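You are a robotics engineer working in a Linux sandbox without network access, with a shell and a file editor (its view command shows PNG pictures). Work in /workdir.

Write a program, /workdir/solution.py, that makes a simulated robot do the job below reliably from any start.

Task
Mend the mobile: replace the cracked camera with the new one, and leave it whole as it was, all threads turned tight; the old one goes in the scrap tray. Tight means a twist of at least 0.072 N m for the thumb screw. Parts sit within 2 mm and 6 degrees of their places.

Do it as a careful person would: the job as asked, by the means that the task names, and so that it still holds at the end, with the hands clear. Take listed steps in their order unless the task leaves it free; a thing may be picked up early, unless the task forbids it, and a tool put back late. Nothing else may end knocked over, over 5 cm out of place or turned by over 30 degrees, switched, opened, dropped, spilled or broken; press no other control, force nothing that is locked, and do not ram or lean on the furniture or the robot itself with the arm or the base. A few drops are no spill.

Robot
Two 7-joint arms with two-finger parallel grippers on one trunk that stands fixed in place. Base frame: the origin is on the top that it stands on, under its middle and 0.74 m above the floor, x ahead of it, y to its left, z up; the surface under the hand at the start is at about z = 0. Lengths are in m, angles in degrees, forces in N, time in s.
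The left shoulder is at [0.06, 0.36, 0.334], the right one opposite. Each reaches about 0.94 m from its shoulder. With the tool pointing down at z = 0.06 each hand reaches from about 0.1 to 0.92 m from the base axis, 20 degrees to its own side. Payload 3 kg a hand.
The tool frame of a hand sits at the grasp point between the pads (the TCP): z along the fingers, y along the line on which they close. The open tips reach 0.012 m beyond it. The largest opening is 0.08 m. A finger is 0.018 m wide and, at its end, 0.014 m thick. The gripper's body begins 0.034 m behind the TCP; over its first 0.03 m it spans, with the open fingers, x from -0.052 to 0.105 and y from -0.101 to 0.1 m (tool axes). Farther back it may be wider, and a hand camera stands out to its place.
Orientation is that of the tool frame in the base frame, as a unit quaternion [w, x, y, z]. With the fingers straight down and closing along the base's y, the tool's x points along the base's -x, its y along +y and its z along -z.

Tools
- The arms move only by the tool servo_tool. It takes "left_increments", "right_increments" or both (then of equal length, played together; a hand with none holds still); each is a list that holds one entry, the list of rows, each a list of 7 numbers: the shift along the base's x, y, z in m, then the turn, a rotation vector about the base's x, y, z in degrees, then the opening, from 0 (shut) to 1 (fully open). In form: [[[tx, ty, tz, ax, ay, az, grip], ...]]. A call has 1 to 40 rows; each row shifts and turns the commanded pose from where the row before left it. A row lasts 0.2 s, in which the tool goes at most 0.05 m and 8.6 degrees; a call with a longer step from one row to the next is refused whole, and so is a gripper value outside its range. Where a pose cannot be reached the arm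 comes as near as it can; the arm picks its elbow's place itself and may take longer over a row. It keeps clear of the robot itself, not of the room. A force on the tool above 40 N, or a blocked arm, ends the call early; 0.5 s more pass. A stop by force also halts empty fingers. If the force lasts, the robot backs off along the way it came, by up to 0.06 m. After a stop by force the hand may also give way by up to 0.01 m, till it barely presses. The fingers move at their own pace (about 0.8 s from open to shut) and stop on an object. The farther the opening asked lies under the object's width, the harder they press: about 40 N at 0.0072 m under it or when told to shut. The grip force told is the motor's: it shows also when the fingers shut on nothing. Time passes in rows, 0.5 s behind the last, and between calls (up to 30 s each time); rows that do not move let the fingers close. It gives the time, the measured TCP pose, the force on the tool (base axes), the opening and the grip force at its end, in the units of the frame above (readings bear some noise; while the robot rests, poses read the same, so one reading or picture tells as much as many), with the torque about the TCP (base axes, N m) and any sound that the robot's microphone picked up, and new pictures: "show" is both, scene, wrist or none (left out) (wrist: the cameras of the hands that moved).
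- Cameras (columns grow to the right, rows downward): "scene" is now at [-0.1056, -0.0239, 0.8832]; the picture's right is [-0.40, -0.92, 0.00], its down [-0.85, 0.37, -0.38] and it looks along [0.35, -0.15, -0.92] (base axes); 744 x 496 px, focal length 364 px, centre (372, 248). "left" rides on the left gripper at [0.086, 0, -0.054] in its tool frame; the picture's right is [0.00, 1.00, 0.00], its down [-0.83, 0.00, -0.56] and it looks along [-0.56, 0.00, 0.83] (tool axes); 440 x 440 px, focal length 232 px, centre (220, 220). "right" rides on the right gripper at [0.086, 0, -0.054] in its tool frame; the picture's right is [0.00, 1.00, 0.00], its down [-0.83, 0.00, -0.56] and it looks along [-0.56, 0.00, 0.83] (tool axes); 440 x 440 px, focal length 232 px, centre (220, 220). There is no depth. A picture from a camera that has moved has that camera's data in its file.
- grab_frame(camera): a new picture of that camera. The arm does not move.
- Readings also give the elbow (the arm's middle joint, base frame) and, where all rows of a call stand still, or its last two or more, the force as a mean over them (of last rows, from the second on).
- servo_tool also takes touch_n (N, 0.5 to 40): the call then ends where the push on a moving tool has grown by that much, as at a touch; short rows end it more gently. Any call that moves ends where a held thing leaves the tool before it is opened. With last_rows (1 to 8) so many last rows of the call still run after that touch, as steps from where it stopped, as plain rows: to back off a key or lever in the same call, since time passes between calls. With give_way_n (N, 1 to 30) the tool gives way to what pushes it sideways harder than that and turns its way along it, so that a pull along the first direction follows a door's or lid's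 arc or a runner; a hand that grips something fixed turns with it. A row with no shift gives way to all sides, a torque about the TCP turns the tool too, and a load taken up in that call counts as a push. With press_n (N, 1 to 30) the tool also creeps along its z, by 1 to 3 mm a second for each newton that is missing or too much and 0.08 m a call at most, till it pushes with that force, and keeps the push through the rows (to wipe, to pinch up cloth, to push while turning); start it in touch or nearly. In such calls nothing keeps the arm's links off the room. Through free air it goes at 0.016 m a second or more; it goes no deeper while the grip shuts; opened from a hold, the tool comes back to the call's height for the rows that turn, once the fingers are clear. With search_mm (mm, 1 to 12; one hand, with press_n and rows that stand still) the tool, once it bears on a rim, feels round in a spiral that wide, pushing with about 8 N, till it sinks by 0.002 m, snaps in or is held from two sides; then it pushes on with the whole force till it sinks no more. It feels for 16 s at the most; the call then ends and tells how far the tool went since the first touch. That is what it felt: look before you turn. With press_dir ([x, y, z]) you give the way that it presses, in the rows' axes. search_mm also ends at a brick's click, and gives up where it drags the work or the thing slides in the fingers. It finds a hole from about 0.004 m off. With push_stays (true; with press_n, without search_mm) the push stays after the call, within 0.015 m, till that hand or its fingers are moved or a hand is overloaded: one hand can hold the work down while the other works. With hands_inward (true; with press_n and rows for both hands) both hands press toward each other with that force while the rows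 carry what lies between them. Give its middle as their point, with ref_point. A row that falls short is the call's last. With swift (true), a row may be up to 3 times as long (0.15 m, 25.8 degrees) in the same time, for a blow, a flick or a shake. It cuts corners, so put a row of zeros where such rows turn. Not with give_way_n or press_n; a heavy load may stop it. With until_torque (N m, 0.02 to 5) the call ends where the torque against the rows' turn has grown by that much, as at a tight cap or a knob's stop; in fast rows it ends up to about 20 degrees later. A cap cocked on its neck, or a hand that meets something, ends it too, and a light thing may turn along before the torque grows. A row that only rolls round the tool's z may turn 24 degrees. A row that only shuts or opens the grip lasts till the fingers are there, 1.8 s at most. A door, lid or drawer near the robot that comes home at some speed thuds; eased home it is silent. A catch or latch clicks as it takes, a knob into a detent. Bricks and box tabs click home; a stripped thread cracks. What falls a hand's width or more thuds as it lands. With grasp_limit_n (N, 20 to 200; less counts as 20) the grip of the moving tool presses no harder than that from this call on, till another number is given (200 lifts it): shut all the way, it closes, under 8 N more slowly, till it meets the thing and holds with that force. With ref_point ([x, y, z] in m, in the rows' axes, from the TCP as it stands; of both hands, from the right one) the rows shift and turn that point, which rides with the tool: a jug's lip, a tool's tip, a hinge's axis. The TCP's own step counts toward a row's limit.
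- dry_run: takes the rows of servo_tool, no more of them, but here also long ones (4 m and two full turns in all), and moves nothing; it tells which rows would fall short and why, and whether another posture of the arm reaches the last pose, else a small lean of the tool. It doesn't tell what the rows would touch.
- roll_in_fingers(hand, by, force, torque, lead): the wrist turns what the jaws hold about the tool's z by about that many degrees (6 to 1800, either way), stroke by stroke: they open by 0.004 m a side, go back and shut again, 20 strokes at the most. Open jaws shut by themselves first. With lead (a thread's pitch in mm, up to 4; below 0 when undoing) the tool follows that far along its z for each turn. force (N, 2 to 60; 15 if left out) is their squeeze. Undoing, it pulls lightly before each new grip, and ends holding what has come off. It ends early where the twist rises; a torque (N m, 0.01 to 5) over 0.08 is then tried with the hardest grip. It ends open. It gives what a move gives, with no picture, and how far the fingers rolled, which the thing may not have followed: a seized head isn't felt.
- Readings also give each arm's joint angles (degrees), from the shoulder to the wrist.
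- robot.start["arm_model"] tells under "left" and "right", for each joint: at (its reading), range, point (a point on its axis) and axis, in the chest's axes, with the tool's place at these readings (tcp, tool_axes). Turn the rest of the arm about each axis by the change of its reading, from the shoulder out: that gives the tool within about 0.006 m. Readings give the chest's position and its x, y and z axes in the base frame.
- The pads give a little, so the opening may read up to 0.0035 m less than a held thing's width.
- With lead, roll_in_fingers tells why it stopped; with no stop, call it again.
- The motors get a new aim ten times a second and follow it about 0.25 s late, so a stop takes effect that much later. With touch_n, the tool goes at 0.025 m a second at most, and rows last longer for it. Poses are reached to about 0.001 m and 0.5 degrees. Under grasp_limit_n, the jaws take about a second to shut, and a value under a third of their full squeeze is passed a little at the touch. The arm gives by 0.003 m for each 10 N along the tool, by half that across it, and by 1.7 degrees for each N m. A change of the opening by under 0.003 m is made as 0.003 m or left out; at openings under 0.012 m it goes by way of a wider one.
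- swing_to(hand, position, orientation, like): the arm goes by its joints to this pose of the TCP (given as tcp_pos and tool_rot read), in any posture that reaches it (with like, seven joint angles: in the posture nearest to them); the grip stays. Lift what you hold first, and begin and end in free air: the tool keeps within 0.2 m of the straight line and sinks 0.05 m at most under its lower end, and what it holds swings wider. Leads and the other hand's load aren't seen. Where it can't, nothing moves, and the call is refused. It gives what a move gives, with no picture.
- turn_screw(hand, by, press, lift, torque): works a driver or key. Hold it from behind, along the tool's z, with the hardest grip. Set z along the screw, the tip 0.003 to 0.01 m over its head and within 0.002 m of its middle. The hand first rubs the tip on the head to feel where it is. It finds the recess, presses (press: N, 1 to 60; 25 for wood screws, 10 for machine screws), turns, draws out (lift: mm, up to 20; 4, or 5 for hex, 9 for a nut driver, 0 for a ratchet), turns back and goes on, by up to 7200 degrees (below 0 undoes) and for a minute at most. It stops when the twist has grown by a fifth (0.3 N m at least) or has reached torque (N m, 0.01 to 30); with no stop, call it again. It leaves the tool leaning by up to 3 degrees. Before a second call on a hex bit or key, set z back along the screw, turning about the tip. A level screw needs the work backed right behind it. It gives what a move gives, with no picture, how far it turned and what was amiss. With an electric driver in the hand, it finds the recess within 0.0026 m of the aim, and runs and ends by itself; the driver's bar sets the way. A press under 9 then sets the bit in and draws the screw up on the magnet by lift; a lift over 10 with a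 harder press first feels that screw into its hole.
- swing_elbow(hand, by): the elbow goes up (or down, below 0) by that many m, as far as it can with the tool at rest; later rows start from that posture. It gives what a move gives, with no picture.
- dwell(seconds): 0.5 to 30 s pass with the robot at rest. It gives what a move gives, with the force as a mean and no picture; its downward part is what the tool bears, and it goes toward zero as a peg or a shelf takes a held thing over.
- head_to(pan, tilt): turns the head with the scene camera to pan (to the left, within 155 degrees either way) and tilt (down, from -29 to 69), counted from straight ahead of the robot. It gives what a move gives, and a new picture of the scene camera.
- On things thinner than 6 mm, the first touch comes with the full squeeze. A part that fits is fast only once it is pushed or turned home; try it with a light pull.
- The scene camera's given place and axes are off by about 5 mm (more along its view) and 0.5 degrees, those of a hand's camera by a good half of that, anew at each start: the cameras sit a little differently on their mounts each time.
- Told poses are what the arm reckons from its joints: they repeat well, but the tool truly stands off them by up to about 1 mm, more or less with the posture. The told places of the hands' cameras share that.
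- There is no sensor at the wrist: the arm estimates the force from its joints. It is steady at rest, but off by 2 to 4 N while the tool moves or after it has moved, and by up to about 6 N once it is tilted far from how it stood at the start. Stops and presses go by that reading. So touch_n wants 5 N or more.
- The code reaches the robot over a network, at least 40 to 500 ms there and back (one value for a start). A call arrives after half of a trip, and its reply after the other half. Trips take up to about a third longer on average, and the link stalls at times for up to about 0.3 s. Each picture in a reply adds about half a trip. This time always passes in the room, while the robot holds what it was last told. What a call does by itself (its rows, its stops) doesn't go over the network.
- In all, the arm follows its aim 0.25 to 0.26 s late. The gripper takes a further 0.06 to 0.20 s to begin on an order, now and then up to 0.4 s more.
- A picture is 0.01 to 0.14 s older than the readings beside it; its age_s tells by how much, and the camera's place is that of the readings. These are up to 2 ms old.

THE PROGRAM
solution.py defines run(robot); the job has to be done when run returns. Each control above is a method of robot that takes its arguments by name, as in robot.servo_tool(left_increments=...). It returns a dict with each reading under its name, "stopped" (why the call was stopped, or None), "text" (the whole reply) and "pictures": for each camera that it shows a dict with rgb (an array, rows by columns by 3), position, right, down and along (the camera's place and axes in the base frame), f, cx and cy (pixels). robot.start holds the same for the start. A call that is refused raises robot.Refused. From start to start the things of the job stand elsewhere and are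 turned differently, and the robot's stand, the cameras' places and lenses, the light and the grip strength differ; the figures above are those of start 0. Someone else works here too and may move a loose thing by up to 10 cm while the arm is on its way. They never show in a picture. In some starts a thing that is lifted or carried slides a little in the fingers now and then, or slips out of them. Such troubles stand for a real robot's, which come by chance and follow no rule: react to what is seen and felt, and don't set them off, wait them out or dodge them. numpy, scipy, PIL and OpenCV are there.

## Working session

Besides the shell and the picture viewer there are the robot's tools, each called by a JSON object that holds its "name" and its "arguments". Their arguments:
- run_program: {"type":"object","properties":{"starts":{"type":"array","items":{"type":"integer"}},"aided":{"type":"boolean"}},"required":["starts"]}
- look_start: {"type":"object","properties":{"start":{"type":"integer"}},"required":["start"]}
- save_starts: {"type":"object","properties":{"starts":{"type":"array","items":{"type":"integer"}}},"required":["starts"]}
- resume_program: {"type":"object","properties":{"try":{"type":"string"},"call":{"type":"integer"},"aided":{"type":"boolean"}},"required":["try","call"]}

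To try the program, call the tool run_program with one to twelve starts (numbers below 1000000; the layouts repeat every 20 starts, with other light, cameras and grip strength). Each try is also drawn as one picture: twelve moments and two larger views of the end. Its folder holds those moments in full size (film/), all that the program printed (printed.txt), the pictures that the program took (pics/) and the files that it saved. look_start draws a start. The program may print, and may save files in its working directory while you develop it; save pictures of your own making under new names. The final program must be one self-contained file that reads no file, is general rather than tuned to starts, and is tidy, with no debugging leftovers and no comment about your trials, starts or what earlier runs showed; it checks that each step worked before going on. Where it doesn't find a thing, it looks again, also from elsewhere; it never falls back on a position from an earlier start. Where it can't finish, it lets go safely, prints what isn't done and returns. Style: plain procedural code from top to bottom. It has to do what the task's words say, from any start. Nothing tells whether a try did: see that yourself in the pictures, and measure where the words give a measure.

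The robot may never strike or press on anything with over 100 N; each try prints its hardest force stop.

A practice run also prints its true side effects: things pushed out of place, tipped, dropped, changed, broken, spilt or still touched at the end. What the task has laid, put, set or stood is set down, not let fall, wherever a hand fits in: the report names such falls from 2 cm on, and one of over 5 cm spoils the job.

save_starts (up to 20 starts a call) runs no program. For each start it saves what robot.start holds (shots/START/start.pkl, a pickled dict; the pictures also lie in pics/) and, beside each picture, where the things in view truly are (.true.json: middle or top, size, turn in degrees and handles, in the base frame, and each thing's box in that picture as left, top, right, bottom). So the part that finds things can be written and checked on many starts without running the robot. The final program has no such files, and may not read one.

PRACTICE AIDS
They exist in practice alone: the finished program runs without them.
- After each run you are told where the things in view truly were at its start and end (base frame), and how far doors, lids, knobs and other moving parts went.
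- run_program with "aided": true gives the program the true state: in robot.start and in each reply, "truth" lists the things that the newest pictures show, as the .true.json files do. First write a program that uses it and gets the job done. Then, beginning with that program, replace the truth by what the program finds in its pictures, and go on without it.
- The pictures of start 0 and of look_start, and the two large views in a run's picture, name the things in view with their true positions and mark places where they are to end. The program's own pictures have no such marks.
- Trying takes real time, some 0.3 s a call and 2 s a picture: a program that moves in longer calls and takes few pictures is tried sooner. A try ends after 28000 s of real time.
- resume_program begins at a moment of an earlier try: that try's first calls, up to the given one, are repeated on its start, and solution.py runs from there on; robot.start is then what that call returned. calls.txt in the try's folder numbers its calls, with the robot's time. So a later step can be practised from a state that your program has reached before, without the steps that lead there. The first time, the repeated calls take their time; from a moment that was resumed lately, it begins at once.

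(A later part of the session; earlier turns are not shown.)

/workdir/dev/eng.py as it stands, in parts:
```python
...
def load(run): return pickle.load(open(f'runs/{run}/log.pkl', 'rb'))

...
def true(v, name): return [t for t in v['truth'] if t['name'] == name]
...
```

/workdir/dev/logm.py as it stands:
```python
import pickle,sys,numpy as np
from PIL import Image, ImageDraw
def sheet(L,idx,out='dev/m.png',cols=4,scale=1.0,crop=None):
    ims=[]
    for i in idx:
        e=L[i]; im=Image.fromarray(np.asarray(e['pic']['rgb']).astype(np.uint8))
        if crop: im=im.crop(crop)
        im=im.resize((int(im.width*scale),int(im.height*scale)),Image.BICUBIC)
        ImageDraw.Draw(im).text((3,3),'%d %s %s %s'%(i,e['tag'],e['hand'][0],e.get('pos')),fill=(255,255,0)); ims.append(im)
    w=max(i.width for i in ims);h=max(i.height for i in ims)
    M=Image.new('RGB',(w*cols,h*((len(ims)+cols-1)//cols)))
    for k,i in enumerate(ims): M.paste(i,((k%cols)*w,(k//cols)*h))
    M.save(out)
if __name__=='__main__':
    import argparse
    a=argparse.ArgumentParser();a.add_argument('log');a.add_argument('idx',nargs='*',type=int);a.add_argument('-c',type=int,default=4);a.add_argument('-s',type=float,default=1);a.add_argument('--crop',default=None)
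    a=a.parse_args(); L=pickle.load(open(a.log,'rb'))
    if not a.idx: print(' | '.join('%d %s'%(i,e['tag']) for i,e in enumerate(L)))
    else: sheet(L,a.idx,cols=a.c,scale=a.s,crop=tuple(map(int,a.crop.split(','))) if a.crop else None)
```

{"name": "run_program", "arguments": {"starts": [22,25,27,30], "aided": true}}

```text
start 22: the program ran to its end; ended at 497 s after 138 calls; force stops 0; side effects: none; picture: runs/015_start22/film.png
truly, at the start (base frame, m): new camera middle [0.271, -0.042, 0.013], turned -91.0 degrees; yellow back cover middle [0.345, -0.02, 0.023], turned -90.0 degrees; thumb screw middle [0.345, 0.036, 0.032], turned -90.0 degrees; scrap top [0.303, -0.154, 0.01], turned -82.0 degrees; rugged mobile leaflet middle [0.634, -0.018, 0.133], turned -91.0 degrees; scrap tray middle [0.303, -0.154, 0.017], turned -82.0 degrees; rugged mobile middle [0.345, -0.02, 0.018], turned -90.0 degrees; teal work mat middle [0.36, -0.02, 0.008], turned -90.0 degrees
truly, at the end (base frame, m): new camera middle [0.271, -0.042, 0.013], turned -91.0 degrees; yellow back cover middle [0.345, -0.021, 0.023], turned -90.0 degrees; thumb screw middle [0.345, 0.035, 0.032], turned -111.0 degrees; thumb screw middle [0.345, -0.076, 0.032], turned 12.0 degrees; scrap top [0.303, -0.154, 0.01], turned -82.0 degrees; scrap tray middle [0.303, -0.154, 0.017], turned -82.0 degrees
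3, -116.0]
right_elbow: [0.2129, -0.2231, 0.588]
chest position: [0.0001, 0.0002, 0.334]
chest axes: [[1.0, 0.0, 0.0], [0.0, 1.0, 0.0], [0.0, 0.0, 1.0]]
head pan, tilt: [-5.7, 63.9]
fingers rolled: 554.0
strokes: 8
stopped: the twist at the wrist rose to the torque asked for
look tight r t 473.3 [0.3447, 0.0358, 0.0445] err [ 0.  -0.1  0. ] rot [ 0.   -0.11 -0.  ] F [0.9, 0.1, -0.9] w 0.0237 0.0 J [36, 25, 16, 138, -20, 19, -116] 
       yellow back cover [0.345, -0.02, 0.023] -90.0 0 [0.015, 0.032]
       thumb screw [0.346, 0.036, 0.032] -111.0 0 [0.024, 0.041]
       rugged mobile [0.346, -0.02, 0.018] -90.0 0 [0.006, 0.029]
roll r t 486.9 [0.3448, 0.0361, 0.0443] err [ 0.1  0.2 -0.2] rot [  0.     0.   -21.72] F [1.5, 2.4, -1.0] w 0.0233 0.2 J [40, 24, 12, 138, -16, 19, -98] the twist at the wrist rose to the torque asked for
    >> fingers rolled: 18.0
    >> strokes: 2
[-0.24, 0.0, 0.02]
right_gripper_width: 0.0233
right_finger_force: 0.2
right_joint angles: [39.6, 24.3, 12.3, 137.9, -15.7, 19.0, -97.5]
right_elbow: [0.206, -0.2171, 0.5891]
chest position: [0.0001, 0.0002, 0.334]
chest axes: [[1.0, 0.0, 0.0], [0.0, 1.0, 0.0], [0.0, 0.0, 1.0]]
head pan, tilt: [-5.7, 63.9]
fingers rolled: 18.0
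strokes: 2
stopped: the twist at the wrist rose to the torque asked for
look tight r t 488.2 [0.3448, 0.0361, 0.0443] err [0. 0. 0.] rot [ 0.  0. -0.] F [1.4, 2.2, -1.2] w 0.0233 0.0 J [40, 24, 12, 138, -16, 19, -98] 
       yellow back cover [0.345, -0.021, 0.023] -90.0 0 [0.015, 0.032]
       thumb screw [0.345, 0.035, 0.032] -111.0 0 [0.024, 0.041]
       rugged mobile [0.345, -0.02, 0.018] -90.0 0 [0.006, 0.029]
rise r t 490.0 [0.345, 0.0361, 0.0746] err [ 0.2  0.  -0.4] rot [ 0.  0. -0.] F [1.2, 1.2, -1.1] w 0.0233 0.0 J [37, 20, 15, 139, -13, 23, -100] 
look done r t 491.3 [0.345, 0.0363, 0.0744] err [ 0.2  0.2 -0.6] rot [-0.11  0.02 -0.  ] F [0.9, 1.4, -1.1] w 0.0233 0.1 J [37, 20, 15, 139, -13, 23, -100] 
       yellow back cover [0.345, -0.021, 0.023] -90.0 0 [0.015, 0.032]
       thumb screw [0.345, 0.035, 0.032] -111.0 0 [0.024, 0.041]
       thumb screw [0.345, -0.076, 0.032] 12.0 0 [0.024, 0.041]
       rugged mobile [0.345, -0.02, 0.018] -90.0 0 [0.006, 0.029]
rise r t 492.9 [0.3443, 0.0361, 0.1601] err [-0.5  0.   0.1] rot [ 0.  0. -0.] F [1.0, 2.4, -0.4] w 0.0233 0.0 J [33, 7, 21, 140, -4, 34, -106] 
swing r t 496.5 [0.4496, -0.3508, 0.3605] err [-0.4 -0.8  0.5] rot [ 0.11 -0.11 -0.11] F [0.3, 2.0, -1.1] w 0.0233 0.0 J [1, -29, 0, 144, 0, 66, 1]

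start 25: the program ran to its end; ended at 327 s after 138 calls; force stops 1, the hardest at 48 N; side effects: none; picture: runs/015_start25/film.png
truly, at the start (base frame, m): new camera middle [0.204, -0.112, 0.013], turned -80.0 degrees; yellow back cover middle [0.295, 0.03, 0.023], turned -90.0 degrees; thumb screw middle [0.295, 0.086, 0.032], turned -90.0 degrees; thumb screw middle [0.295, -0.025, 0.032], turned -90.0 degrees; scrap top [0.375, -0.19, 0.01], turned -90.0 degrees; rugged mobile leaflet middle [0.588, 0.023, 0.133], turned -90.0 degrees; scrap tray middle [0.375, -0.19, 0.017], turned -90.0 degrees; teal work mat middle [0.31, 0.03, 0.008], turned -90.0 degrees
truly, at the end (base frame, m): thick phone battery middle [0.294, 0.049, 0.021], turned -90.0 degrees; new camera middle [0.205, -0.128, 0.013], turned -119.0 degrees; yellow back cover middle [0.349, -0.039, 0.022], turned -178.0 degrees; thumb screw middle [0.146, -0.026, 0.007], turned -135.0 degrees; scrap top [0.381, -0.194, 0.01], turned -93.0 degrees; scrap tray middle [0.381, -0.194, 0.017], turned -93.0 degrees; rugged mobile leaflet middle [0.588, 0.023, 0.133], turned -90.0 degrees
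1, the hardest at 48 N
       yellow back cover [0.349, -0.039, 0.022] -178.0 8 [0.006, 0.038]
       thumb screw [0.068, 0.049, 0.007] -172.0 90 [-0.003, 0.018]
       thumb screw [0.146, -0.026, 0.007] -135.0 90 [-0.001, 0.016]
       rugged mobile [0.294, 0.031, 0.018] -90.0 0 [0.006, 0.029]
roll r t 317.8 [0.295, 0.0847, 0.0447] err [0. 0. 0.] rot [ 0.01  0.26 -0.  ] F [-0.4, -1.0, -0.3] w 0.0006 0.1 J [17, 34, 40, 132, -47, 29, -132] the jaws are shut, and hold nothing
    >> stops so far: 1, the hardest at 48 N
    >> fingers rolled: 0.0
    >> strokes: 0
_gripper_width: 0.0006
right_finger_force: 0.1
right_joint angles: [17.0, 34.0, 39.7, 132.0, -47.0, 29.0, -132.0]
right_elbow: [0.2639, -0.2429, 0.5602]
chest position: [0.0003, -0.0001, 0.3342]
chest axes: [[1.0, 0.0, 0.0], [0.0, 1.0, 0.0], [0.0, 0.0, 1.0]]
head pan, tilt: [-1.0, 62.0]
stops so far: 1, the hardest at 48 N
fingers rolled: 0.0
strokes: 0
stopped: the jaws are shut, and hold nothing
look tight r t 318.9 [0.295, 0.0847, 0.0447] err [0. 0. 0.] rot [ 0.01  0.26 -0.  ] F [-0.5, -1.0, -0.3] w 0.0006 0.0 J [17, 34, 40, 132, -47, 29, -132] 
    >> stops so far: 1, the hardest at 48 N
       yellow back cover [0.349, -0.039, 0.022] -178.0 8 [0.006, 0.038]
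       thumb screw [0.068, 0.049, 0.007] -172.0 90 [-0.003, 0.018]
       thumb screw [0.146, -0.026, 0.007] -135.0 90 [-0.001, 0.016]
       rugged mobile [0.294, 0.031, 0.018] -90.0 0 [0.006, 0.029]
rise r t 320.1 [0.2946, 0.0855, 0.0754] err [-0.4  0.8  0.4] rot [ 0.06  0.15 -0.  ] F [-0.2, -1.3, -0.3] w 0.0244 0.1 J [13, 30, 45, 134, -42, 31, -135] 
    >> stops so far: 1, the hardest at 48 N
look done r t 321.2 [0.2947, 0.0855, 0.0751] err [-0.3  0.8  0.1] rot [ 0.01  0.26 -0.  ] F [-0.4, -1.3, -0.4] w 0.0244 0.0 J [13, 30, 45, 134, -42, 31, -135] 
    >> stops so far: 1, the hardest at 48 N
       yellow back cover [0.349, -0.039, 0.022] -178.0 8 [0.006, 0.038]
       thumb screw [0.068, 0.049, 0.007] -172.0 90 [-0.003, 0.018]
       thumb screw [0.146, -0.026, 0.007] -135.0 90 [-0.001, 0.016]
       rugged mobile [0.294, 0.031, 0.018] -90.0 0 [0.006, 0.029]
rise r t 322.4 [0.2952, 0.085, 0.16] err [0.2 0.3 0. ] rot [ 0.06  0.15 -0.11] F [0.5, -0.4, -0.8] w 0.0244 0.1 J [0, 18, 61, 136, -26, 38, -146] 
    >> stops so far: 1, the hardest at 48 N
swing r t 326.7 [0.4497, -0.3502, 0.3601] err [-0.3 -0.2  0.1] rot [ 0.    0.   -0.11] F [0.0, -0.3, 0.7] w 0.0244 0.1 J [1, -29, 0, 144, 0, 66, 1] 
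    >> stops so far: 1, the hardest at 48 N

start 27: the program ran to its end; ended at 420 s after 138 calls; force stops 0; side effects: none; picture: runs/015_start27/film.png
truly, at the start (base frame, m): new camera middle [0.192, -0.084, 0.013], turned -132.0 degrees; yellow back cover middle [0.295, -0.02, 0.023], turned -90.0 degrees; scrap top [0.165, -0.209, 0.01], turned 30.0 degrees; rugged mobile leaflet middle [0.578, -0.037, 0.133], turned -91.0 degrees; teal work mat middle [0.31, -0.02, 0.008], turned -90.0 degrees
truly, at the end (base frame, m): new camera middle [0.192, -0.084, 0.013], turned -132.0 degrees; yellow back cover middle [0.295, -0.02, 0.023], turned -91.0 degrees; scrap top [0.165, -0.209, 0.01], turned 30.0 degrees; rugged mobile leaflet middle [0.578, -0.037, 0.133], turned -91.0 degrees
 0.0244
right_finger_force: 0.0
right_joint angles: [54.5, 21.1, 3.8, 143.3, -5.1, 16.2, -10.3]
right_elbow: [0.166, -0.202, 0.599]
chest position: [-0.0001, -0.0001, 0.334]
chest axes: [[1.0, 0.0, 0.0], [0.0, 1.0, 0.0], [0.0, 0.0, 1.0]]
head pan, tilt: [-0.9, 59.7]
fingers rolled: 505.0
strokes: 5
stopped: the twist at the wrist rose to the torque asked for
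look tight r t 399.8 [0.2953, 0.0351, 0.0443] err [0. 0. 0.] rot [-0.39  0.14 -0.  ] F [0.1, -1.2, -1.2] w 0.0244 0.1 J [54, 21, 4, 143, -5, 16, -10] 
       yellow back cover [0.296, -0.02, 0.023] -90.0 0 [0.015, 0.032]
       thumb screw [0.296, 0.036, 0.032] -24.0 0 [0.024, 0.041]
roll r t 412.7 [0.2946, 0.0351, 0.0441] err [-0.7  0.  -0.2] rot [ -0.23   0.12 -24.5 ] F [0.0, 0.4, -1.0] w 0.0241 0.1 J [60, 21, 0, 144, 0, 16, 10] the twist at the wrist rose to the torque asked for
    >> fingers rolled: 21.0
    >> strokes: 2
-0.19, -0.11, 0.11]
right_gripper_width: 0.0241
right_finger_force: 0.1
right_joint angles: [59.5, 21.0, -0.1, 143.5, 0.4, 15.8, 10.3]
right_elbow: [0.1569, -0.1959, 0.599]
chest position: [-0.0001, -0.0001, 0.334]
chest axes: [[1.0, 0.0, 0.0], [0.0, 1.0, 0.0], [0.0, 0.0, 1.0]]
head pan, tilt: [-0.9, 59.7]
fingers rolled: 21.0
strokes: 2
stopped: the twist at the wrist rose to the torque asked for
look tight r t 413.9 [0.2946, 0.0351, 0.0441] err [0. 0. 0.] rot [-0.2   0.16  0.  ] F [0.1, 0.4, -1.0] w 0.0241 0.1 J [60, 21, 0, 144, 0, 16, 10] 
       yellow back cover [0.295, -0.02, 0.023] -91.0 0 [0.015, 0.032]
       thumb screw [0.296, 0.036, 0.032] -24.0 0 [0.024, 0.041]
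       rugged mobile [0.295, -0.02, 0.018] -91.0 0 [0.006, 0.029]
rise r t 415.0 [0.2947, 0.0351, 0.0746] err [ 0.1  0.  -0.4] rot [-0.2   0.16  0.  ] F [1.8, 0.2, -1.9] w 0.0241 0.0 J [59, 16, 0, 144, 0, 20, 10] 
look done r t 416.1 [0.2948, 0.0353, 0.0754] err [0.2 0.2 0.4] rot [-0.2   0.16  0.  ] F [1.4, 0.0, -2.5] w 0.0241 0.0 J [59, 16, 0, 144, 0, 20, 10] 
       yellow back cover [0.295, -0.02, 0.023] -91.0 0 [0.015, 0.032]
       thumb screw [0.296, 0.036, 0.032] -24.0 0 [0.024, 0.041]
       thumb screw [0.295, -0.075, 0.032] -4.0 0 [0.024, 0.041]
       rugged mobile [0.295, -0.02, 0.018] -91.0 0 [0.006, 0.029]
rise r t 417.3 [0.2948, 0.0351, 0.1604] err [0.2 0.  0.4] rot [-0.2   0.16  0.  ] F [1.6, -1.7, -2.5] w 0.0241 0.1 J [59, 2, 1, 145, 0, 33, 11] 
swing r t 419.8 [0.4496, -0.3506, 0.3597] err [-0.4 -0.6 -0.3] rot [ 0.    0.   -0.34] F [3.4, -0.7, -0.5] w 0.0241 0.0 J [2, -29, 0, 144, 0, 66, 2]

start 30: the program ran to its end; ended at 460 s after 138 calls; force stops 0; side effects: none; picture: runs/015_start30/film.png
truly, at the start (base frame, m): new camera middle [0.254, -0.102, 0.013], turned -179.0 degrees; yellow back cover middle [0.295, 0.03, 0.023], turned -90.0 degrees; scrap top [0.23, -0.195, 0.01], turned 170.0 degrees; rugged mobile leaflet middle [0.575, 0.03, 0.133], turned -90.0 degrees; scrap tray middle [0.23, -0.195, 0.017], turned 170.0 degrees; rugged mobile middle [0.295, 0.03, 0.018], turned -90.0 degrees; teal work mat middle [0.31, 0.03, 0.008], turned -90.0 degrees
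truly, at the end (base frame, m): new camera middle [0.254, -0.102, 0.013], turned -179.0 degrees; yellow back cover middle [0.295, 0.03, 0.023], turned -91.0 degrees; scrap top [0.23, -0.195, 0.01], turned 170.0 degrees; scrap tray middle [0.23, -0.195, 0.017], turned 170.0 degrees; rugged mobile leaflet middle [0.575, 0.03, 0.133], turned -90.0 degrees
_gripper_width: 0.0233
right_finger_force: 0.1
right_joint angles: [44.0, 26.3, 15.4, 134.6, -19.3, 21.0, -20.5]
right_elbow: [0.1971, -0.1972, 0.5819]
chest position: [0.0, 0.0, 0.334]
chest axes: [[1.0, 0.0, 0.0], [0.0, 1.0, 0.0], [0.0, 0.0, 1.0]]
head pan, tilt: [-2.4, 67.7]
fingers rolled: 538.0
strokes: 5
stopped: the twist at the wrist rose to the torque asked for
look tight r t 438.6 [0.2958, 0.0855, 0.0444] err [0. 0. 0.] rot [0. 0. 0.] F [-0.9, 1.6, 0.4] w 0.0233 0.1 J [44, 26, 15, 135, -19, 21, -20] 
       yellow back cover [0.296, 0.03, 0.023] -90.0 0 [0.015, 0.032]
       thumb screw [0.296, 0.085, 0.032] -5.0 0 [0.024, 0.041]
       rugged mobile [0.296, 0.03, 0.018] -90.0 0 [0.006, 0.029]
roll r t 451.3 [0.2958, 0.0858, 0.0444] err [0.  0.3 0. ] rot [  0.     0.   -12.65] F [0.7, 0.3, 1.6] w 0.0244 0.1 J [47, 26, 13, 135, -16, 21, -10] the twist at the wrist rose to the torque asked for
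    >> fingers rolled: 2.0
    >> strokes: 2
ent: [-0.02, 0.05, -0.06]
right_gripper_width: 0.0244
right_finger_force: 0.1
right_joint angles: [46.6, 26.0, 13.1, 134.7, -16.5, 20.7, -9.6]
right_elbow: [0.1912, -0.1939, 0.5831]
chest position: [0.0, 0.0, 0.334]
chest axes: [[1.0, 0.0, 0.0], [0.0, 1.0, 0.0], [0.0, 0.0, 1.0]]
head pan, tilt: [-2.4, 67.7]
fingers rolled: 2.0
strokes: 2
stopped: the twist at the wrist rose to the torque asked for
look tight r t 452.7 [0.2958, 0.0858, 0.0444] err [0. 0. 0.] rot [ 0.  0. -0.] F [0.4, 0.3, 1.3] w 0.0244 0.0 J [47, 26, 13, 135, -16, 21, -10] 
       yellow back cover [0.295, 0.03, 0.023] -91.0 0 [0.015, 0.032]
       thumb screw [0.296, 0.085, 0.032] -13.0 0 [0.024, 0.041]
       rugged mobile [0.295, 0.03, 0.018] -91.0 0 [0.006, 0.029]
rise r t 454.5 [0.2955, 0.0856, 0.0749] err [-0.3 -0.2 -0.1] rot [ 0.  0. -0.] F [-1.4, 1.1, -1.2] w 0.0244 0.0 J [45, 21, 16, 136, -14, 24, -11] 
look done r t 455.9 [0.2956, 0.0858, 0.0748] err [-0.2  0.  -0.2] rot [ 0.  0. -0.] F [-1.3, 1.2, -0.9] w 0.0244 0.2 J [45, 21, 16, 136, -14, 24, -11] 
       yellow back cover [0.295, 0.03, 0.023] -91.0 0 [0.015, 0.032]
       thumb screw [0.296, 0.085, 0.032] -13.0 0 [0.024, 0.041]
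       rugged mobile [0.295, 0.03, 0.018] -91.0 0 [0.006, 0.029]
rise r t 457.8 [0.2958, 0.0849, 0.1596] err [ 0.  -0.9 -0.4] rot [ 0.16 -0.01 -0.16] F [0.6, 0.9, -1.0] w 0.0244 0.0 J [41, 9, 21, 137, -6, 35, -17] 
swing r t 460.0 [0.4494, -0.3506, 0.3601] err [-0.6 -0.6  0.1] rot [ 0.   -0.11  0.11] F [-0.4, 1.6, 1.2] w 0.0244 0.1 J [2, -29, 0, 144, 0, 66, 1]
```

```bash
cd /workdir && grep -v "^undo\|^do up\|^right_\|^chest\|^head\|stops so far" runs/015_start25/printed.txt | cut -c1-190 | sed -n '22,100p'
```

```text
       thumb screw [0.296, 0.085, 0.037] -8.0 0 [0.028, 0.045]
       thumb screw [0.296, -0.026, 0.032] -90.0 0 [0.024, 0.041]
       rugged mobile [0.296, 0.03, 0.018] -90.0 0 [0.006, 0.029]
rise r t 82.4 [0.295, -0.0253, 0.0456] err [0.  0.2 0.1] rot [ 0.09 -0.13  0.19] F [-0.6, -1.7, 0.6] w 0.0244 0.1 J [57, 16, -2, 153, 2, 10, 73] 
rise r t 147.4 [0.2949, -0.0258, 0.0746] err [-0.1 -0.3 -0.4] rot [ 0.15  0.21 -0.15] F [0.9, -0.6, -0.9] w 0.0241 0.0 J [53, 10, 2, 154, 0, 15, 75] 
look screw undone r t 148.5 [0.295, -0.0256, 0.0745] err [ 0.  -0.1 -0.5] rot [ 0.15  0.21 -0.15] F [1.0, -0.7, -1.0] w 0.0241 0.0 J [53, 10, 2, 154, 0, 15, 75] 
       yellow back cover [0.295, 0.03, 0.024] -90.0 0 [0.015, 0.032]
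       thumb screw [0.295, 0.085, 0.037] -8.0 0 [0.028, 0.045]
       thumb screw [0.295, -0.026, 0.037] -6.0 0 [0.028, 0.045]
       rugged mobile [0.295, 0.03, 0.018] -90.0 0 [0.006, 0.029]
go r t 152.1 [0.2952, 0.0304, 0.0745] err [ 0.2  0.4 -0.5] rot [-0.24  0.08  0.32] F [-0.8, -0.4, -0.8] w 0.08 0.1 J [38, 16, 18, 145, -15, 20, -20] 
look cover r t 153.2 [0.2952, 0.0303, 0.0746] err [ 0.2  0.3 -0.4] rot [-0.24  0.08  0.  ] F [-0.8, -0.3, -0.8] w 0.08 0.1 J [38, 16, 18, 145, -15, 20, -20] 
       yellow back cover [0.295, 0.03, 0.024] -90.0 0 [0.015, 0.032]
       thumb screw [0.295, 0.085, 0.037] -8.0 0 [0.028, 0.045]
       thumb screw [0.295, -0.026, 0.037] -6.0 0 [0.028, 0.045]
       rugged mobile [0.295, 0.03, 0.018] -90.0 0 [0.006, 0.029]
rise r t 155.0 [0.2946, 0.0301, 0.0305] err [-0.4  0.1 -0.5] rot [-0.24  0.08  0.16] F [-0.4, -1.1, 0.3] w 0.08 0.1 J [42, 24, 13, 143, -21, 15, -16] 
grip r t 157.2 [0.2946, 0.03, 0.0305] err [-0.4  0.  -0.5] rot [-0.24  0.08  0.16] F [-0.3, -1.0, 0.3] w 0.0577 20.6 J [42, 24, 13, 143, -21, 15, -16] 
look cover gripped r t 158.3 [0.2946, 0.03, 0.0305] err [-0.4  0.  -0.5] rot [-0.24  0.08  0.16] F [-0.2, -1.0, 0.3] w 0.0577 20.3 J [42, 24, 13, 143, -21, 15, -16] 
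       yellow back cover [0.295, 0.03, 0.024] -90.0 0 [0.015, 0.032]
       thumb screw [0.295, 0.085, 0.037] -8.0 0 [0.028, 0.045]
       thumb screw [0.295, -0.026, 0.037] -6.0 0 [0.028, 0.045]
       rugged mobile [0.295, 0.03, 0.018] -90.0 0 [0.006, 0.029]
rise r t 160.1 [0.2954, 0.0297, 0.0354] err [ 0.4 -0.3 -0.6] rot [-0.24  0.08  0.  ] F [-0.2, -1.6, -1.1] w 0.0577 20.6 J [42, 23, 14, 143, -21, 15, -16] 
look cover lifted r t 161.2 [0.2953, 0.0296, 0.0354] err [ 0.3 -0.4 -0.6] rot [-0.24  0.08  0.16] F [-0.2, -1.6, -1.0] w 0.0577 20.5 J [42, 23, 14, 143, -21, 15, -16] 
       yellow back cover [0.296, 0.03, 0.028] -90.0 0 [0.02, 0.037]
       thumb screw [0.296, 0.085, 0.037] -8.0 0 [0.029, 0.046]
       thumb screw [0.295, -0.026, 0.037] -6.0 0 [0.029, 0.046]
       rugged mobile [0.295, 0.03, 0.018] -90.0 0 [0.006, 0.029]
rise r t 162.6 [0.2955, 0.0298, 0.0419] err [ 0.5 -0.2 -0.1] rot [-0.24  0.08  0.16] F [-0.2, 0.1, -1.2] w 0.0577 20.4 J [41, 22, 14, 144, -20, 16, -17] 
look cover lifted r t 163.7 [0.2955, 0.0298, 0.0419] err [ 0.5 -0.2 -0.1] rot [-0.24  0.08  0.16] F [-0.2, 0.1, -1.2] w 0.0577 19.9 J [41, 22, 14, 144, -20, 16, -16] 
       yellow back cover [0.296, 0.03, 0.035] -90.0 0 [0.026, 0.043]
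       thumb screw [0.296, 0.085, 0.044] -8.0 0 [0.035, 0.052]
       thumb screw [0.295, -0.026, 0.044] -6.0 0 [0.035, 0.052]
       rugged mobile [0.295, 0.03, 0.018] -90.0 0 [0.006, 0.029]
rise r t 165.3 [0.2952, 0.0297, 0.0549] err [ 0.2 -0.3 -0.1] rot [-0.24  0.08  0.  ] F [0.3, -0.7, -2.1] w 0.0577 20.3 J [39, 20, 16, 144, -18, 18, -18] 
look cover lifted r t 166.4 [0.2951, 0.0298, 0.0549] err [ 0.1 -0.2 -0.1] rot [-0.24  0.08  0.16] F [0.3, -0.7, -2.1] w 0.0577 20.3 J [40, 20, 16, 144, -18, 18, -18] 
       yellow back cover [0.296, 0.03, 0.048] -90.0 0 [0.039, 0.056]
       thumb screw [0.295, 0.085, 0.057] -8.0 0 [0.048, 0.065]
       thumb screw [0.295, -0.026, 0.057] -6.0 0 [0.048, 0.065]
       rugged mobile [0.295, 0.03, 0.018] -90.0 0 [0.006, 0.029]
go r t 169.2 [0.2872, 0.199, 0.0552] err [0. 0. 0.] rot [-0.16 -0.16  0.  ] F [0.4, -1.7, -0.4] w 0.031 0.0 J [51, 36, 17, 114, -19, 33, -10] stopped in row 9 (right hand): the held thing le
look cover carried r t 170.3 [0.2872, 0.199, 0.0549] err [ 0.   0.  -0.3] rot [-0.24 -0.08  0.  ] F [0.4, -1.7, -0.2] w 0.0 22.5 J [51, 36, 17, 114, -19, 33, -10] 
       yellow back cover [0.29, 0.15, 0.026] -90.0 10 [0.006, 0.046]
       thumb screw [0.29, 0.207, 0.025] -8.0 10 [0.015, 0.035]
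       thumb screw [0.289, 0.098, 0.045] -5.0 10 [0.035, 0.055]
       rugged mobile [0.295, 0.03, 0.018] -90.0 0 [0.006, 0.029]
rise r t 171.9 [0.2875, 0.2007, 0.0474] err [0. 0. 0.] rot [ 0.24 -0.4  -0.  ] F [-0.4, -1.8, 1.8] w 0.0 22.4 J [51, 37, 16, 114, -19, 32, -9] stopped in row 3 (right hand): the force on the
rise r t 173.3 [0.2875, 0.2006, 0.0474] err [ 0.  -0.1  0. ] rot [ 0.24 -0.4  -0.  ] F [-0.4, -1.7, 0.6] w 0.0 23.2 J [51, 37, 16, 114, -19, 32, -9] stopped in row 4 (right hand): the force 
grip r t 174.8 [0.2875, 0.2005, 0.0473] err [ 0.  -0.2 -0.1] rot [ 0.24 -0.4  -0.  ] F [-0.4, -1.3, -0.1] w 0.08 0.1 J [51, 37, 16, 114, -19, 32, -9] 
rise r t 175.8 [0.2869, 0.2002, 0.0743] err [-0.6 -0.5 -0.7] rot [ 0.24 -0.4  -0.  ] F [0.2, 0.0, 0.0] w 0.08 0.1 J [50, 34, 18, 115, -18, 34, -10] 
look cover parked r t 176.9 [0.2869, 0.2003, 0.0742] err [-0.6 -0.4 -0.8] rot [ 0.24 -0.4  -0.  ] F [0.2, 0.0, -0.1] w 0.08 0.0 J [50, 34, 18, 115, -18, 34, -10] 
       yellow back cover [0.29, 0.15, 0.026] -90.0 10 [0.006, 0.046]
       thumb screw [0.292, 0.207, 0.025] -8.0 10 [0.015, 0.035]
       thumb screw [0.289, 0.098, 0.045] -5.0 10 [0.035, 0.054]
       rugged mobile [0.295, 0.03, 0.018] -90.0 0 [0.006, 0.029]
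rise r t 178.9 [0.2875, 0.2006, 0.0217] err [ 0.  -0.1 -0.3] rot [ 0.24 -0.4  -0.  ] F [-1.3, -0.8, -0.6] w 0.08 0.0 J [52, 40, 15, 112, -21, 30, -8] 
grip r t 181.0 [0.2875, 0.2005, 0.0217] err [ 0.  -0.2 -0.3] rot [ 0.24 -0.4  -0.  ] F [-0.8, -0.5, 0.2] w 0.058 20.2 J [52, 40, 15, 112, -21, 29, -8] 
look cover gripped r t 182.2 [0.2875, 0.2004, 0.0217] err [ 0.  -0.3 -0.3] rot [ 0.16 -0.49 -0.  ] F [-0.3, 0.1, 0.0] w 0.058 20.3 J [52, 40, 15, 112, -21, 29, -8] 
       yellow back cover [0.289, 0.15, 0.026] -89.0 10 [0.006, 0.046]
       thumb screw [0.288, 0.207, 0.025] -7.0 10 [0.015, 0.035]
       thumb screw [0.289, 0.098, 0.045] -4.0 10 [0.035, 0.055]
       rugged mobile [0.295, 0.03, 0.018] -90.0 0 [0.006, 0.029]
rise r t 184.3 [0.2867, 0.2006, 0.0546] err [-0.8 -0.1 -0.4] rot [ 0.24 -0.4  -0.  ] F [-0.1, -1.3, -1.7] w 0.058 20.0 J [51, 36, 17, 114, -19, 32, -9] 
look cover lifted r t 185.5 [0.2868, 0.2007, 0.0546] err [-0.7  0.  -0.4] rot [ 0.24 -0.4  -0.  ] F [-0.3, -1.3, -1.8] w 0.058 20.5 J [51, 36, 17, 114, -19, 32, -9] 
       yellow back cover [0.288, 0.15, 0.059] -89.0 10 [0.039, 0.079]
       thumb screw [0.288, 0.207, 0.058] -7.0 10 [0.048, 0.068]
       thumb screw [0.288, 0.098, 0.077] -4.0 10 [0.068, 0.087]
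       rugged mobile [0.295, 0.03, 0.018] -90.0 0 [0.006, 0.029]
go r t 188.1 [0.2952, 0.0297, 0.0547] err [ 0.2 -0.3 -0.3] rot [ 0.24 -0.41  0.2 ] F [-0.4, -1.5, -2.0] w 0.058 20.0 J [39, 20, 17, 144, -20, 17, -16] 
look cover over phone r t 189.2 [0.2951, 0.0301, 0.0548] err [ 0.1  0.1 -0.2] rot [ 0.24 -0.41  0.2 ] F [-0.1, -1.4, -1.6] w 0.058 20.6 J [39, 20, 17, 144, -20, 17, -16] 
       yellow back cover [0.296, -0.02, 0.059] -90.0 10 [0.039, 0.079]
       thumb screw [0.295, 0.037, 0.058] -7.0 10 [0.048, 0.068]
       thumb screw [0.296, -0.072, 0.078] -4.0 10 [0.068, 0.088]
       rugged mobile [0.295, 0.03, 0.018] -90.0 0 [0.006, 0.029]
rise r t 190.2 [0.2948, 0.0297, 0.0463] err [-0.2 -0.3 -0.7] rot [ 0.24 -0.41  0.2 ] F [-0.8, -0.9, 0.3] w 0.058 20.7 J [40, 21, 16, 144, -22, 16, -15] 
rise r t 192.6 [0.2952, 0.0301, 0.0424] err [0.2 0.1 0. ] rot [ 0.49 -0.49  0.04] F [0.1, 0.1, -0.2] w 0.058 20.4 J [40, 22, 15, 144, -22, 15, -15] stopped in row 9 (right hand): the force o
look cover on r t 193.7 [0.2952, 0.0301, 0.0424] err [0.2 0.1 0. ] rot [ 0.49 -0.49  0.04] F [0.0, 0.1, -0.3] w 0.058 20.6 J [40, 22, 15, 144, -22, 15, -15] 
       yellow back cover [0.296, -0.02, 0.046] -90.0 10 [0.027, 0.066]
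```

```bash
cd /workdir && python3 dev/logm.py runs/015_start25/log.pkl && python3 dev/logm.py runs/015_start25/log.pkl 4 5 6 7 8 9 10 11 12 13 14 15 -c 4 -s 0.9
```

```text
0 screw | 1 screw undone | 2 screw | 3 screw undone | 4 cover | 5 cover gripped | 6 cover lifted | 7 cover lifted | 8 cover lifted | 9 cover carried | 10 cover parked | 11 cover gripped | 12 cover lifted | 13 cover over phone | 14 cover on | 15 cover closed | 16 screw | 17 turning | 18 turning | 19 turning | 20 tight | 21 tight | 22 done | 23 screw | 24 turning | 25 turning | 26 turning | 27 tight | 28 tight | 29 done
```

View /workdir/dev/m.png

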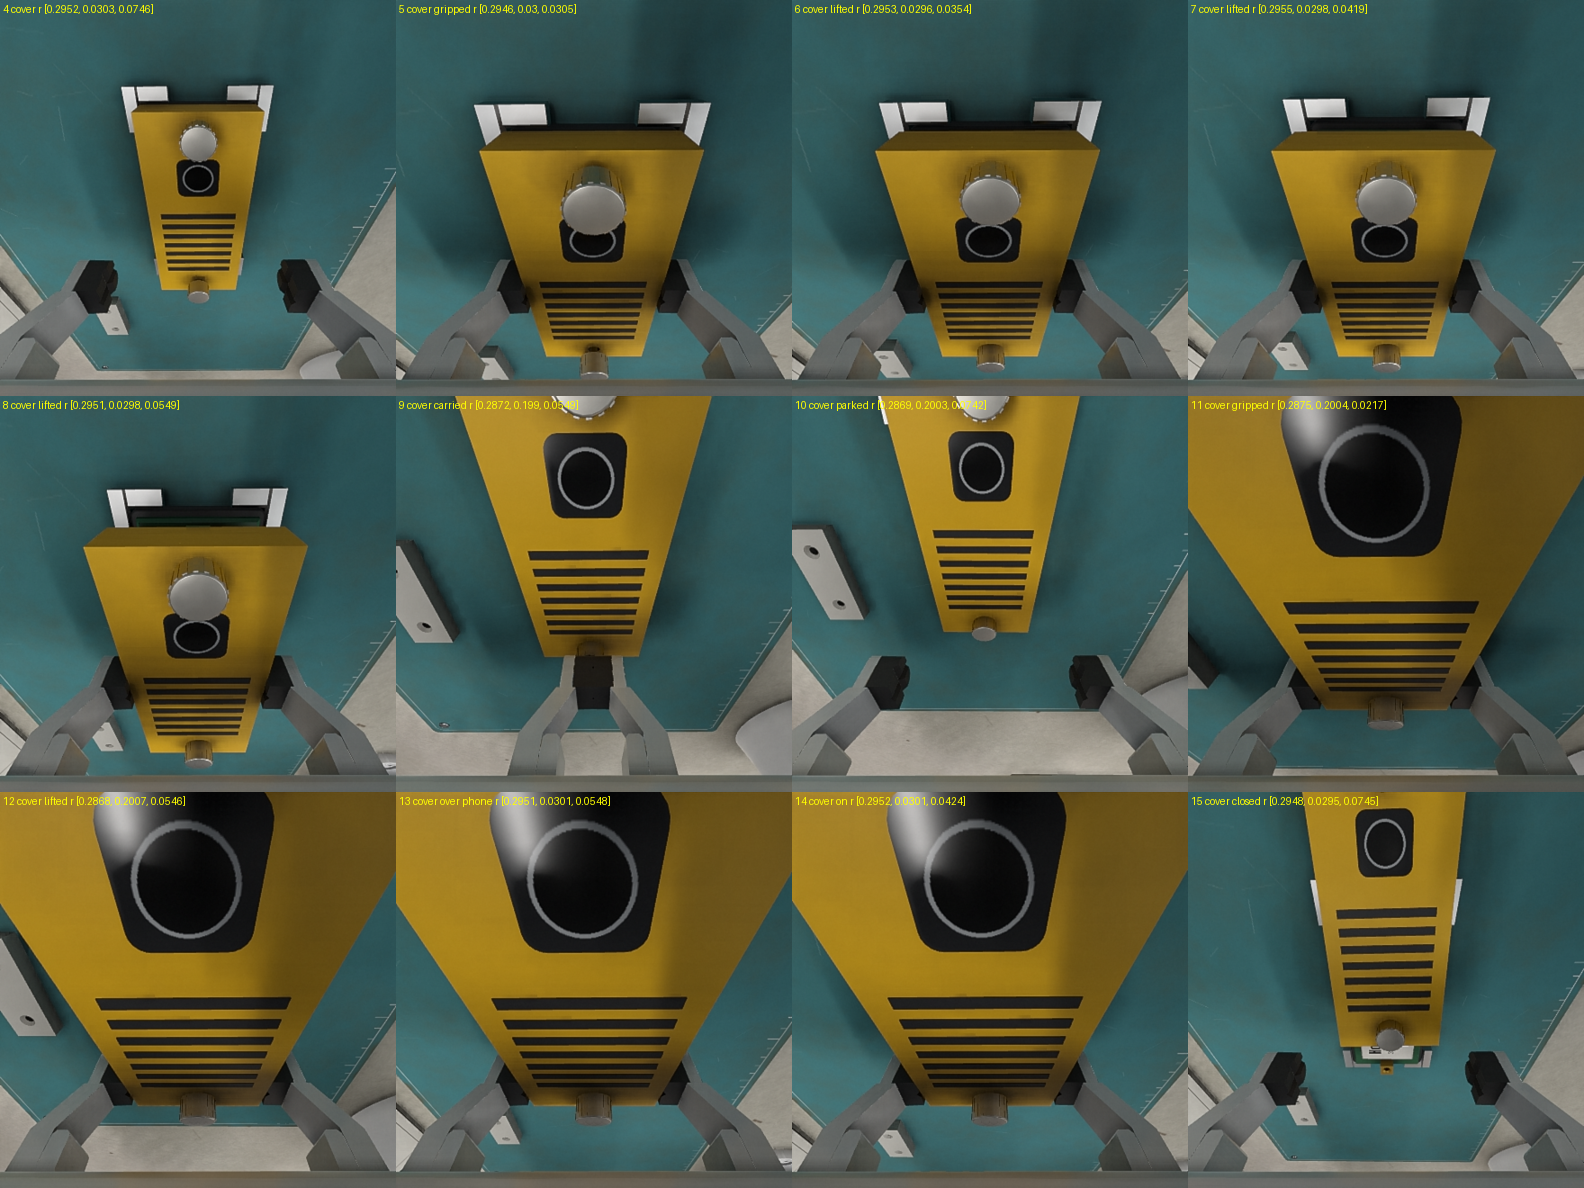

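```bash
cd /workdir && grep -h -A3 "^dry" runs/014_start20/printed.txt runs/014_start31/printed.txt | cut -c1-260 | head -20; grep -h "stopped in row" runs/015_start25/calls.txt | cut -c1-300 | head -4; grep -h "^roll\|fingers rolled:" runs/015_start{22,27,30}/printed.txt | grep -v "^fingers" | cut -c1-60 | paste - - | head -12; grep -h "cover on r" runs/015_start{22,27,30}/printed.txt | cut -c1-100; python3 - <<'EOF'
import json,glob,numpy as np
for s in range(20):
    T={}
    for f in glob.glob(f'shots/{s}/**/*.true.json',recursive=True):
        d=json.load(open(f)); d=d if isinstance(d,list) else d.get('things',d)
        for t in d: T[t['name']]=t
    g=lambda n: (T[n]['centre'][:2],T[n]['yaw']) if n in T else None
    print(s,g('yellow back cover'),g('new camera'),g('scrap tray'))
EOF
```

```text
dry left [0.253, -0.256, 0.026] -150 every row is in reach
dry left [0.253, -0.256, 0.026] -90 every row is in reach
dry left [0.253, -0.256, 0.026] -45 every row is in reach
go l t 30.0 [0.2529, -0.2564, 0.0897] err [-0.1 -0.4 -0.3] rot [ 0.19  0.17 -0.09] F [-0.5, 1.5, 0.4] w 0.08 0.1 J [46, 40, 29, 104, -27, 43, -61] 
look tray l t 31.1 [0.253, -0.2559, 0.0899] err [ 0.   0.1 -0.1] rot [-0.03  0.11 -0.2 ] F [-0.5, 1.3, 0.0] w 0.08 0.0 J [46, 40, 29, 104, -27, 43, -61] 
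rise l t 32.2 [0.2532, -0.2558, 0.1606] err [0.2 0.2 0.6] rot [-0.03  0.11 -0.09] F [0.3, 0.6, 0.3] w 0.08 0.0 J [43, 33, 33, 104, -23, 49, -63] 
--
dry left [0.261, -0.162, 0.026] -150 every row is in reach
dry left [0.261, -0.162, 0.026] -90 every row is in reach
dry left [0.261, -0.162, 0.026] -45 every row is in reach
go l t 30.1 [0.2606, -0.1619, 0.0896] err [-0.4  0.1 -0.4] rot [ 0.25 -0.05 -0.09] F [-0.9, 1.3, 0.1] w 0.08 0.0 J [40, 28, 28, 124, -24, 33, -65] 
look tray l t 31.2 [0.2607, -0.1618, 0.0896] err [-0.3  0.2 -0.4] rot [ 0.03 -0.11 -0.09] F [-0.7, 1.2, 0.0] w 0.08 0.0 J [40, 28, 28, 124, -24, 33, -65] 
rise l t 32.4 [0.2616, -0.1616, 0.1602] err [0.6 0.4 0.2] rot [ 0.03 -0.11 -0.09] F [-0.2, 0.0, 0.2] w 0.08 0.1 J [36, 19, 33, 125, -16, 40, -70] 
roll r t 334.1 [0.3445, -0.0756, 0.0443] err [-0.5 -0.1 -0.7	    >> fingers rolled: 424.0
roll r t 349.5 [0.3443, -0.0751, 0.0443] err [-0.2  0.5  0. 	    >> fingers rolled: 16.0
roll r t 472.0 [0.3447, 0.0359, 0.0445] err [-0.3  0.4 -0.5]	    >> fingers rolled: 554.0
roll r t 486.9 [0.3448, 0.0361, 0.0443] err [ 0.1  0.2 -0.2]	    >> fingers rolled: 18.0
roll r t 288.6 [0.2948, -0.0766, 0.0444] err [-0.2 -1.1 -0.6	    >> fingers rolled: 494.0
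roll r t 304.0 [0.2947, -0.0762, 0.0442] err [-0.1  0.4 -0.2	    >> fingers rolled: 43.0
roll r t 398.7 [0.2953, 0.0351, 0.0443] err [ 0.3 -0.4 -0.7]	    >> fingers rolled: 505.0
roll r t 412.7 [0.2946, 0.0351, 0.0441] err [-0.7  0.  -0.2]	    >> fingers rolled: 21.0
roll r t 322.4 [0.2955, -0.0265, 0.0444] err [ 0.5 -1.  -0.6	    >> fingers rolled: 494.0
roll r t 338.3 [0.2954, -0.0266, 0.0444] err [-0.1 -0.1  0. 	    >> fingers rolled: 23.0
roll r t 437.2 [0.2958, 0.0855, 0.0444] err [ 0.8  0.  -0.6]	    >> fingers rolled: 538.0
roll r t 451.3 [0.2958, 0.0858, 0.0444] err [0.  0.3 0. ] ro	    >> fingers rolled: 2.0
look cover on r t 212.6 [0.3449, -0.0201, 0.0308] err [-0.1 -0.1  0. ] rot [-0.16  0.    0.  ] F [0.
look cover on r t 197.0 [0.2954, -0.0194, 0.031] err [0.4 0.6 0.1] rot [-0.16  0.    0.  ] F [-1.0, 
look cover on r t 214.5 [0.2948, 0.0301, 0.0307] err [-0.2  0.1  0. ] rot [-0.24 -0.08 -0.08] F [-0.
0 ([0.295, -0.02], -90.0) ([0.192, 0.036], -38.0) ([0.253, -0.256], 31.0)
1 ([0.295, 0.08], -90.0) ([0.162, -0.102], -5.0) ([0.254, -0.112], -114.0)
2 ([0.345, -0.02], -90.0) ([0.271, -0.042], -92.0) ([0.303, -0.154], -82.0)
3 ([0.345, -0.02], -90.0) ([0.294, -0.124], 69.0) ([0.216, -0.203], 13.0)
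4 ([0.295, 0.08], -90.0) ([0.2, -0.007], 50.0) ([0.375, -0.14], -90.0)
5 ([0.295, 0.03], -90.0) ([0.204, -0.112], -80.0) ([0.375, -0.19], -90.0)
6 ([0.295, 0.03], -90.0) ([0.241, -0.153], 150.0) ([0.375, -0.19], -90.0)
7 ([0.295, -0.02], -90.0) ([0.192, -0.084], -132.0) None
8 ([0.345, 0.03], -90.0) ([0.304, -0.187], -146.0) ([0.425, -0.19], -90.0)
9 ([0.295, -0.02], -90.0) ([0.211, 0.045], -114.0) ([0.258, -0.246], 33.0)
10 ([0.295, 0.03], -90.0) ([0.254, -0.102], -179.0) None
11 ([0.295, 0.08], -90.0) ([0.24, 0.124], 154.0) ([0.261, -0.162], 136.0)
12 ([0.345, 0.03], -90.0) ([0.283, -0.002], -99.0) ([0.351, -0.202], 165.0)
13 ([0.295, 0.08], -90.0) ([0.255, -0.166], -139.0) ([0.375, -0.14], -90.0)
14 ([0.295, 0.03], -90.0) ([0.175, -0.141], -33.0) ([0.259, -0.134], 74.0)
15 ([0.345, 0.03], -90.0) ([0.301, -0.1], 69.0) ([0.323, -0.206], -150.0)
16 ([0.295, 0.03], -90.0) ([0.191, -0.125], -71.0) ([0.375, -0.19], -90.0)
17 ([0.295, 0.03], -90.0) ([0.221, -0.082], 18.0) ([0.267, -0.203], 153.0)
18 ([0.295, 0.03], -90.0) ([0.203, 0.122], -26.0) ([0.375, -0.19], -90.0)
19 ([0.295, 0.03], -90.0) ([0.224, 0.124], 28.0) None
```

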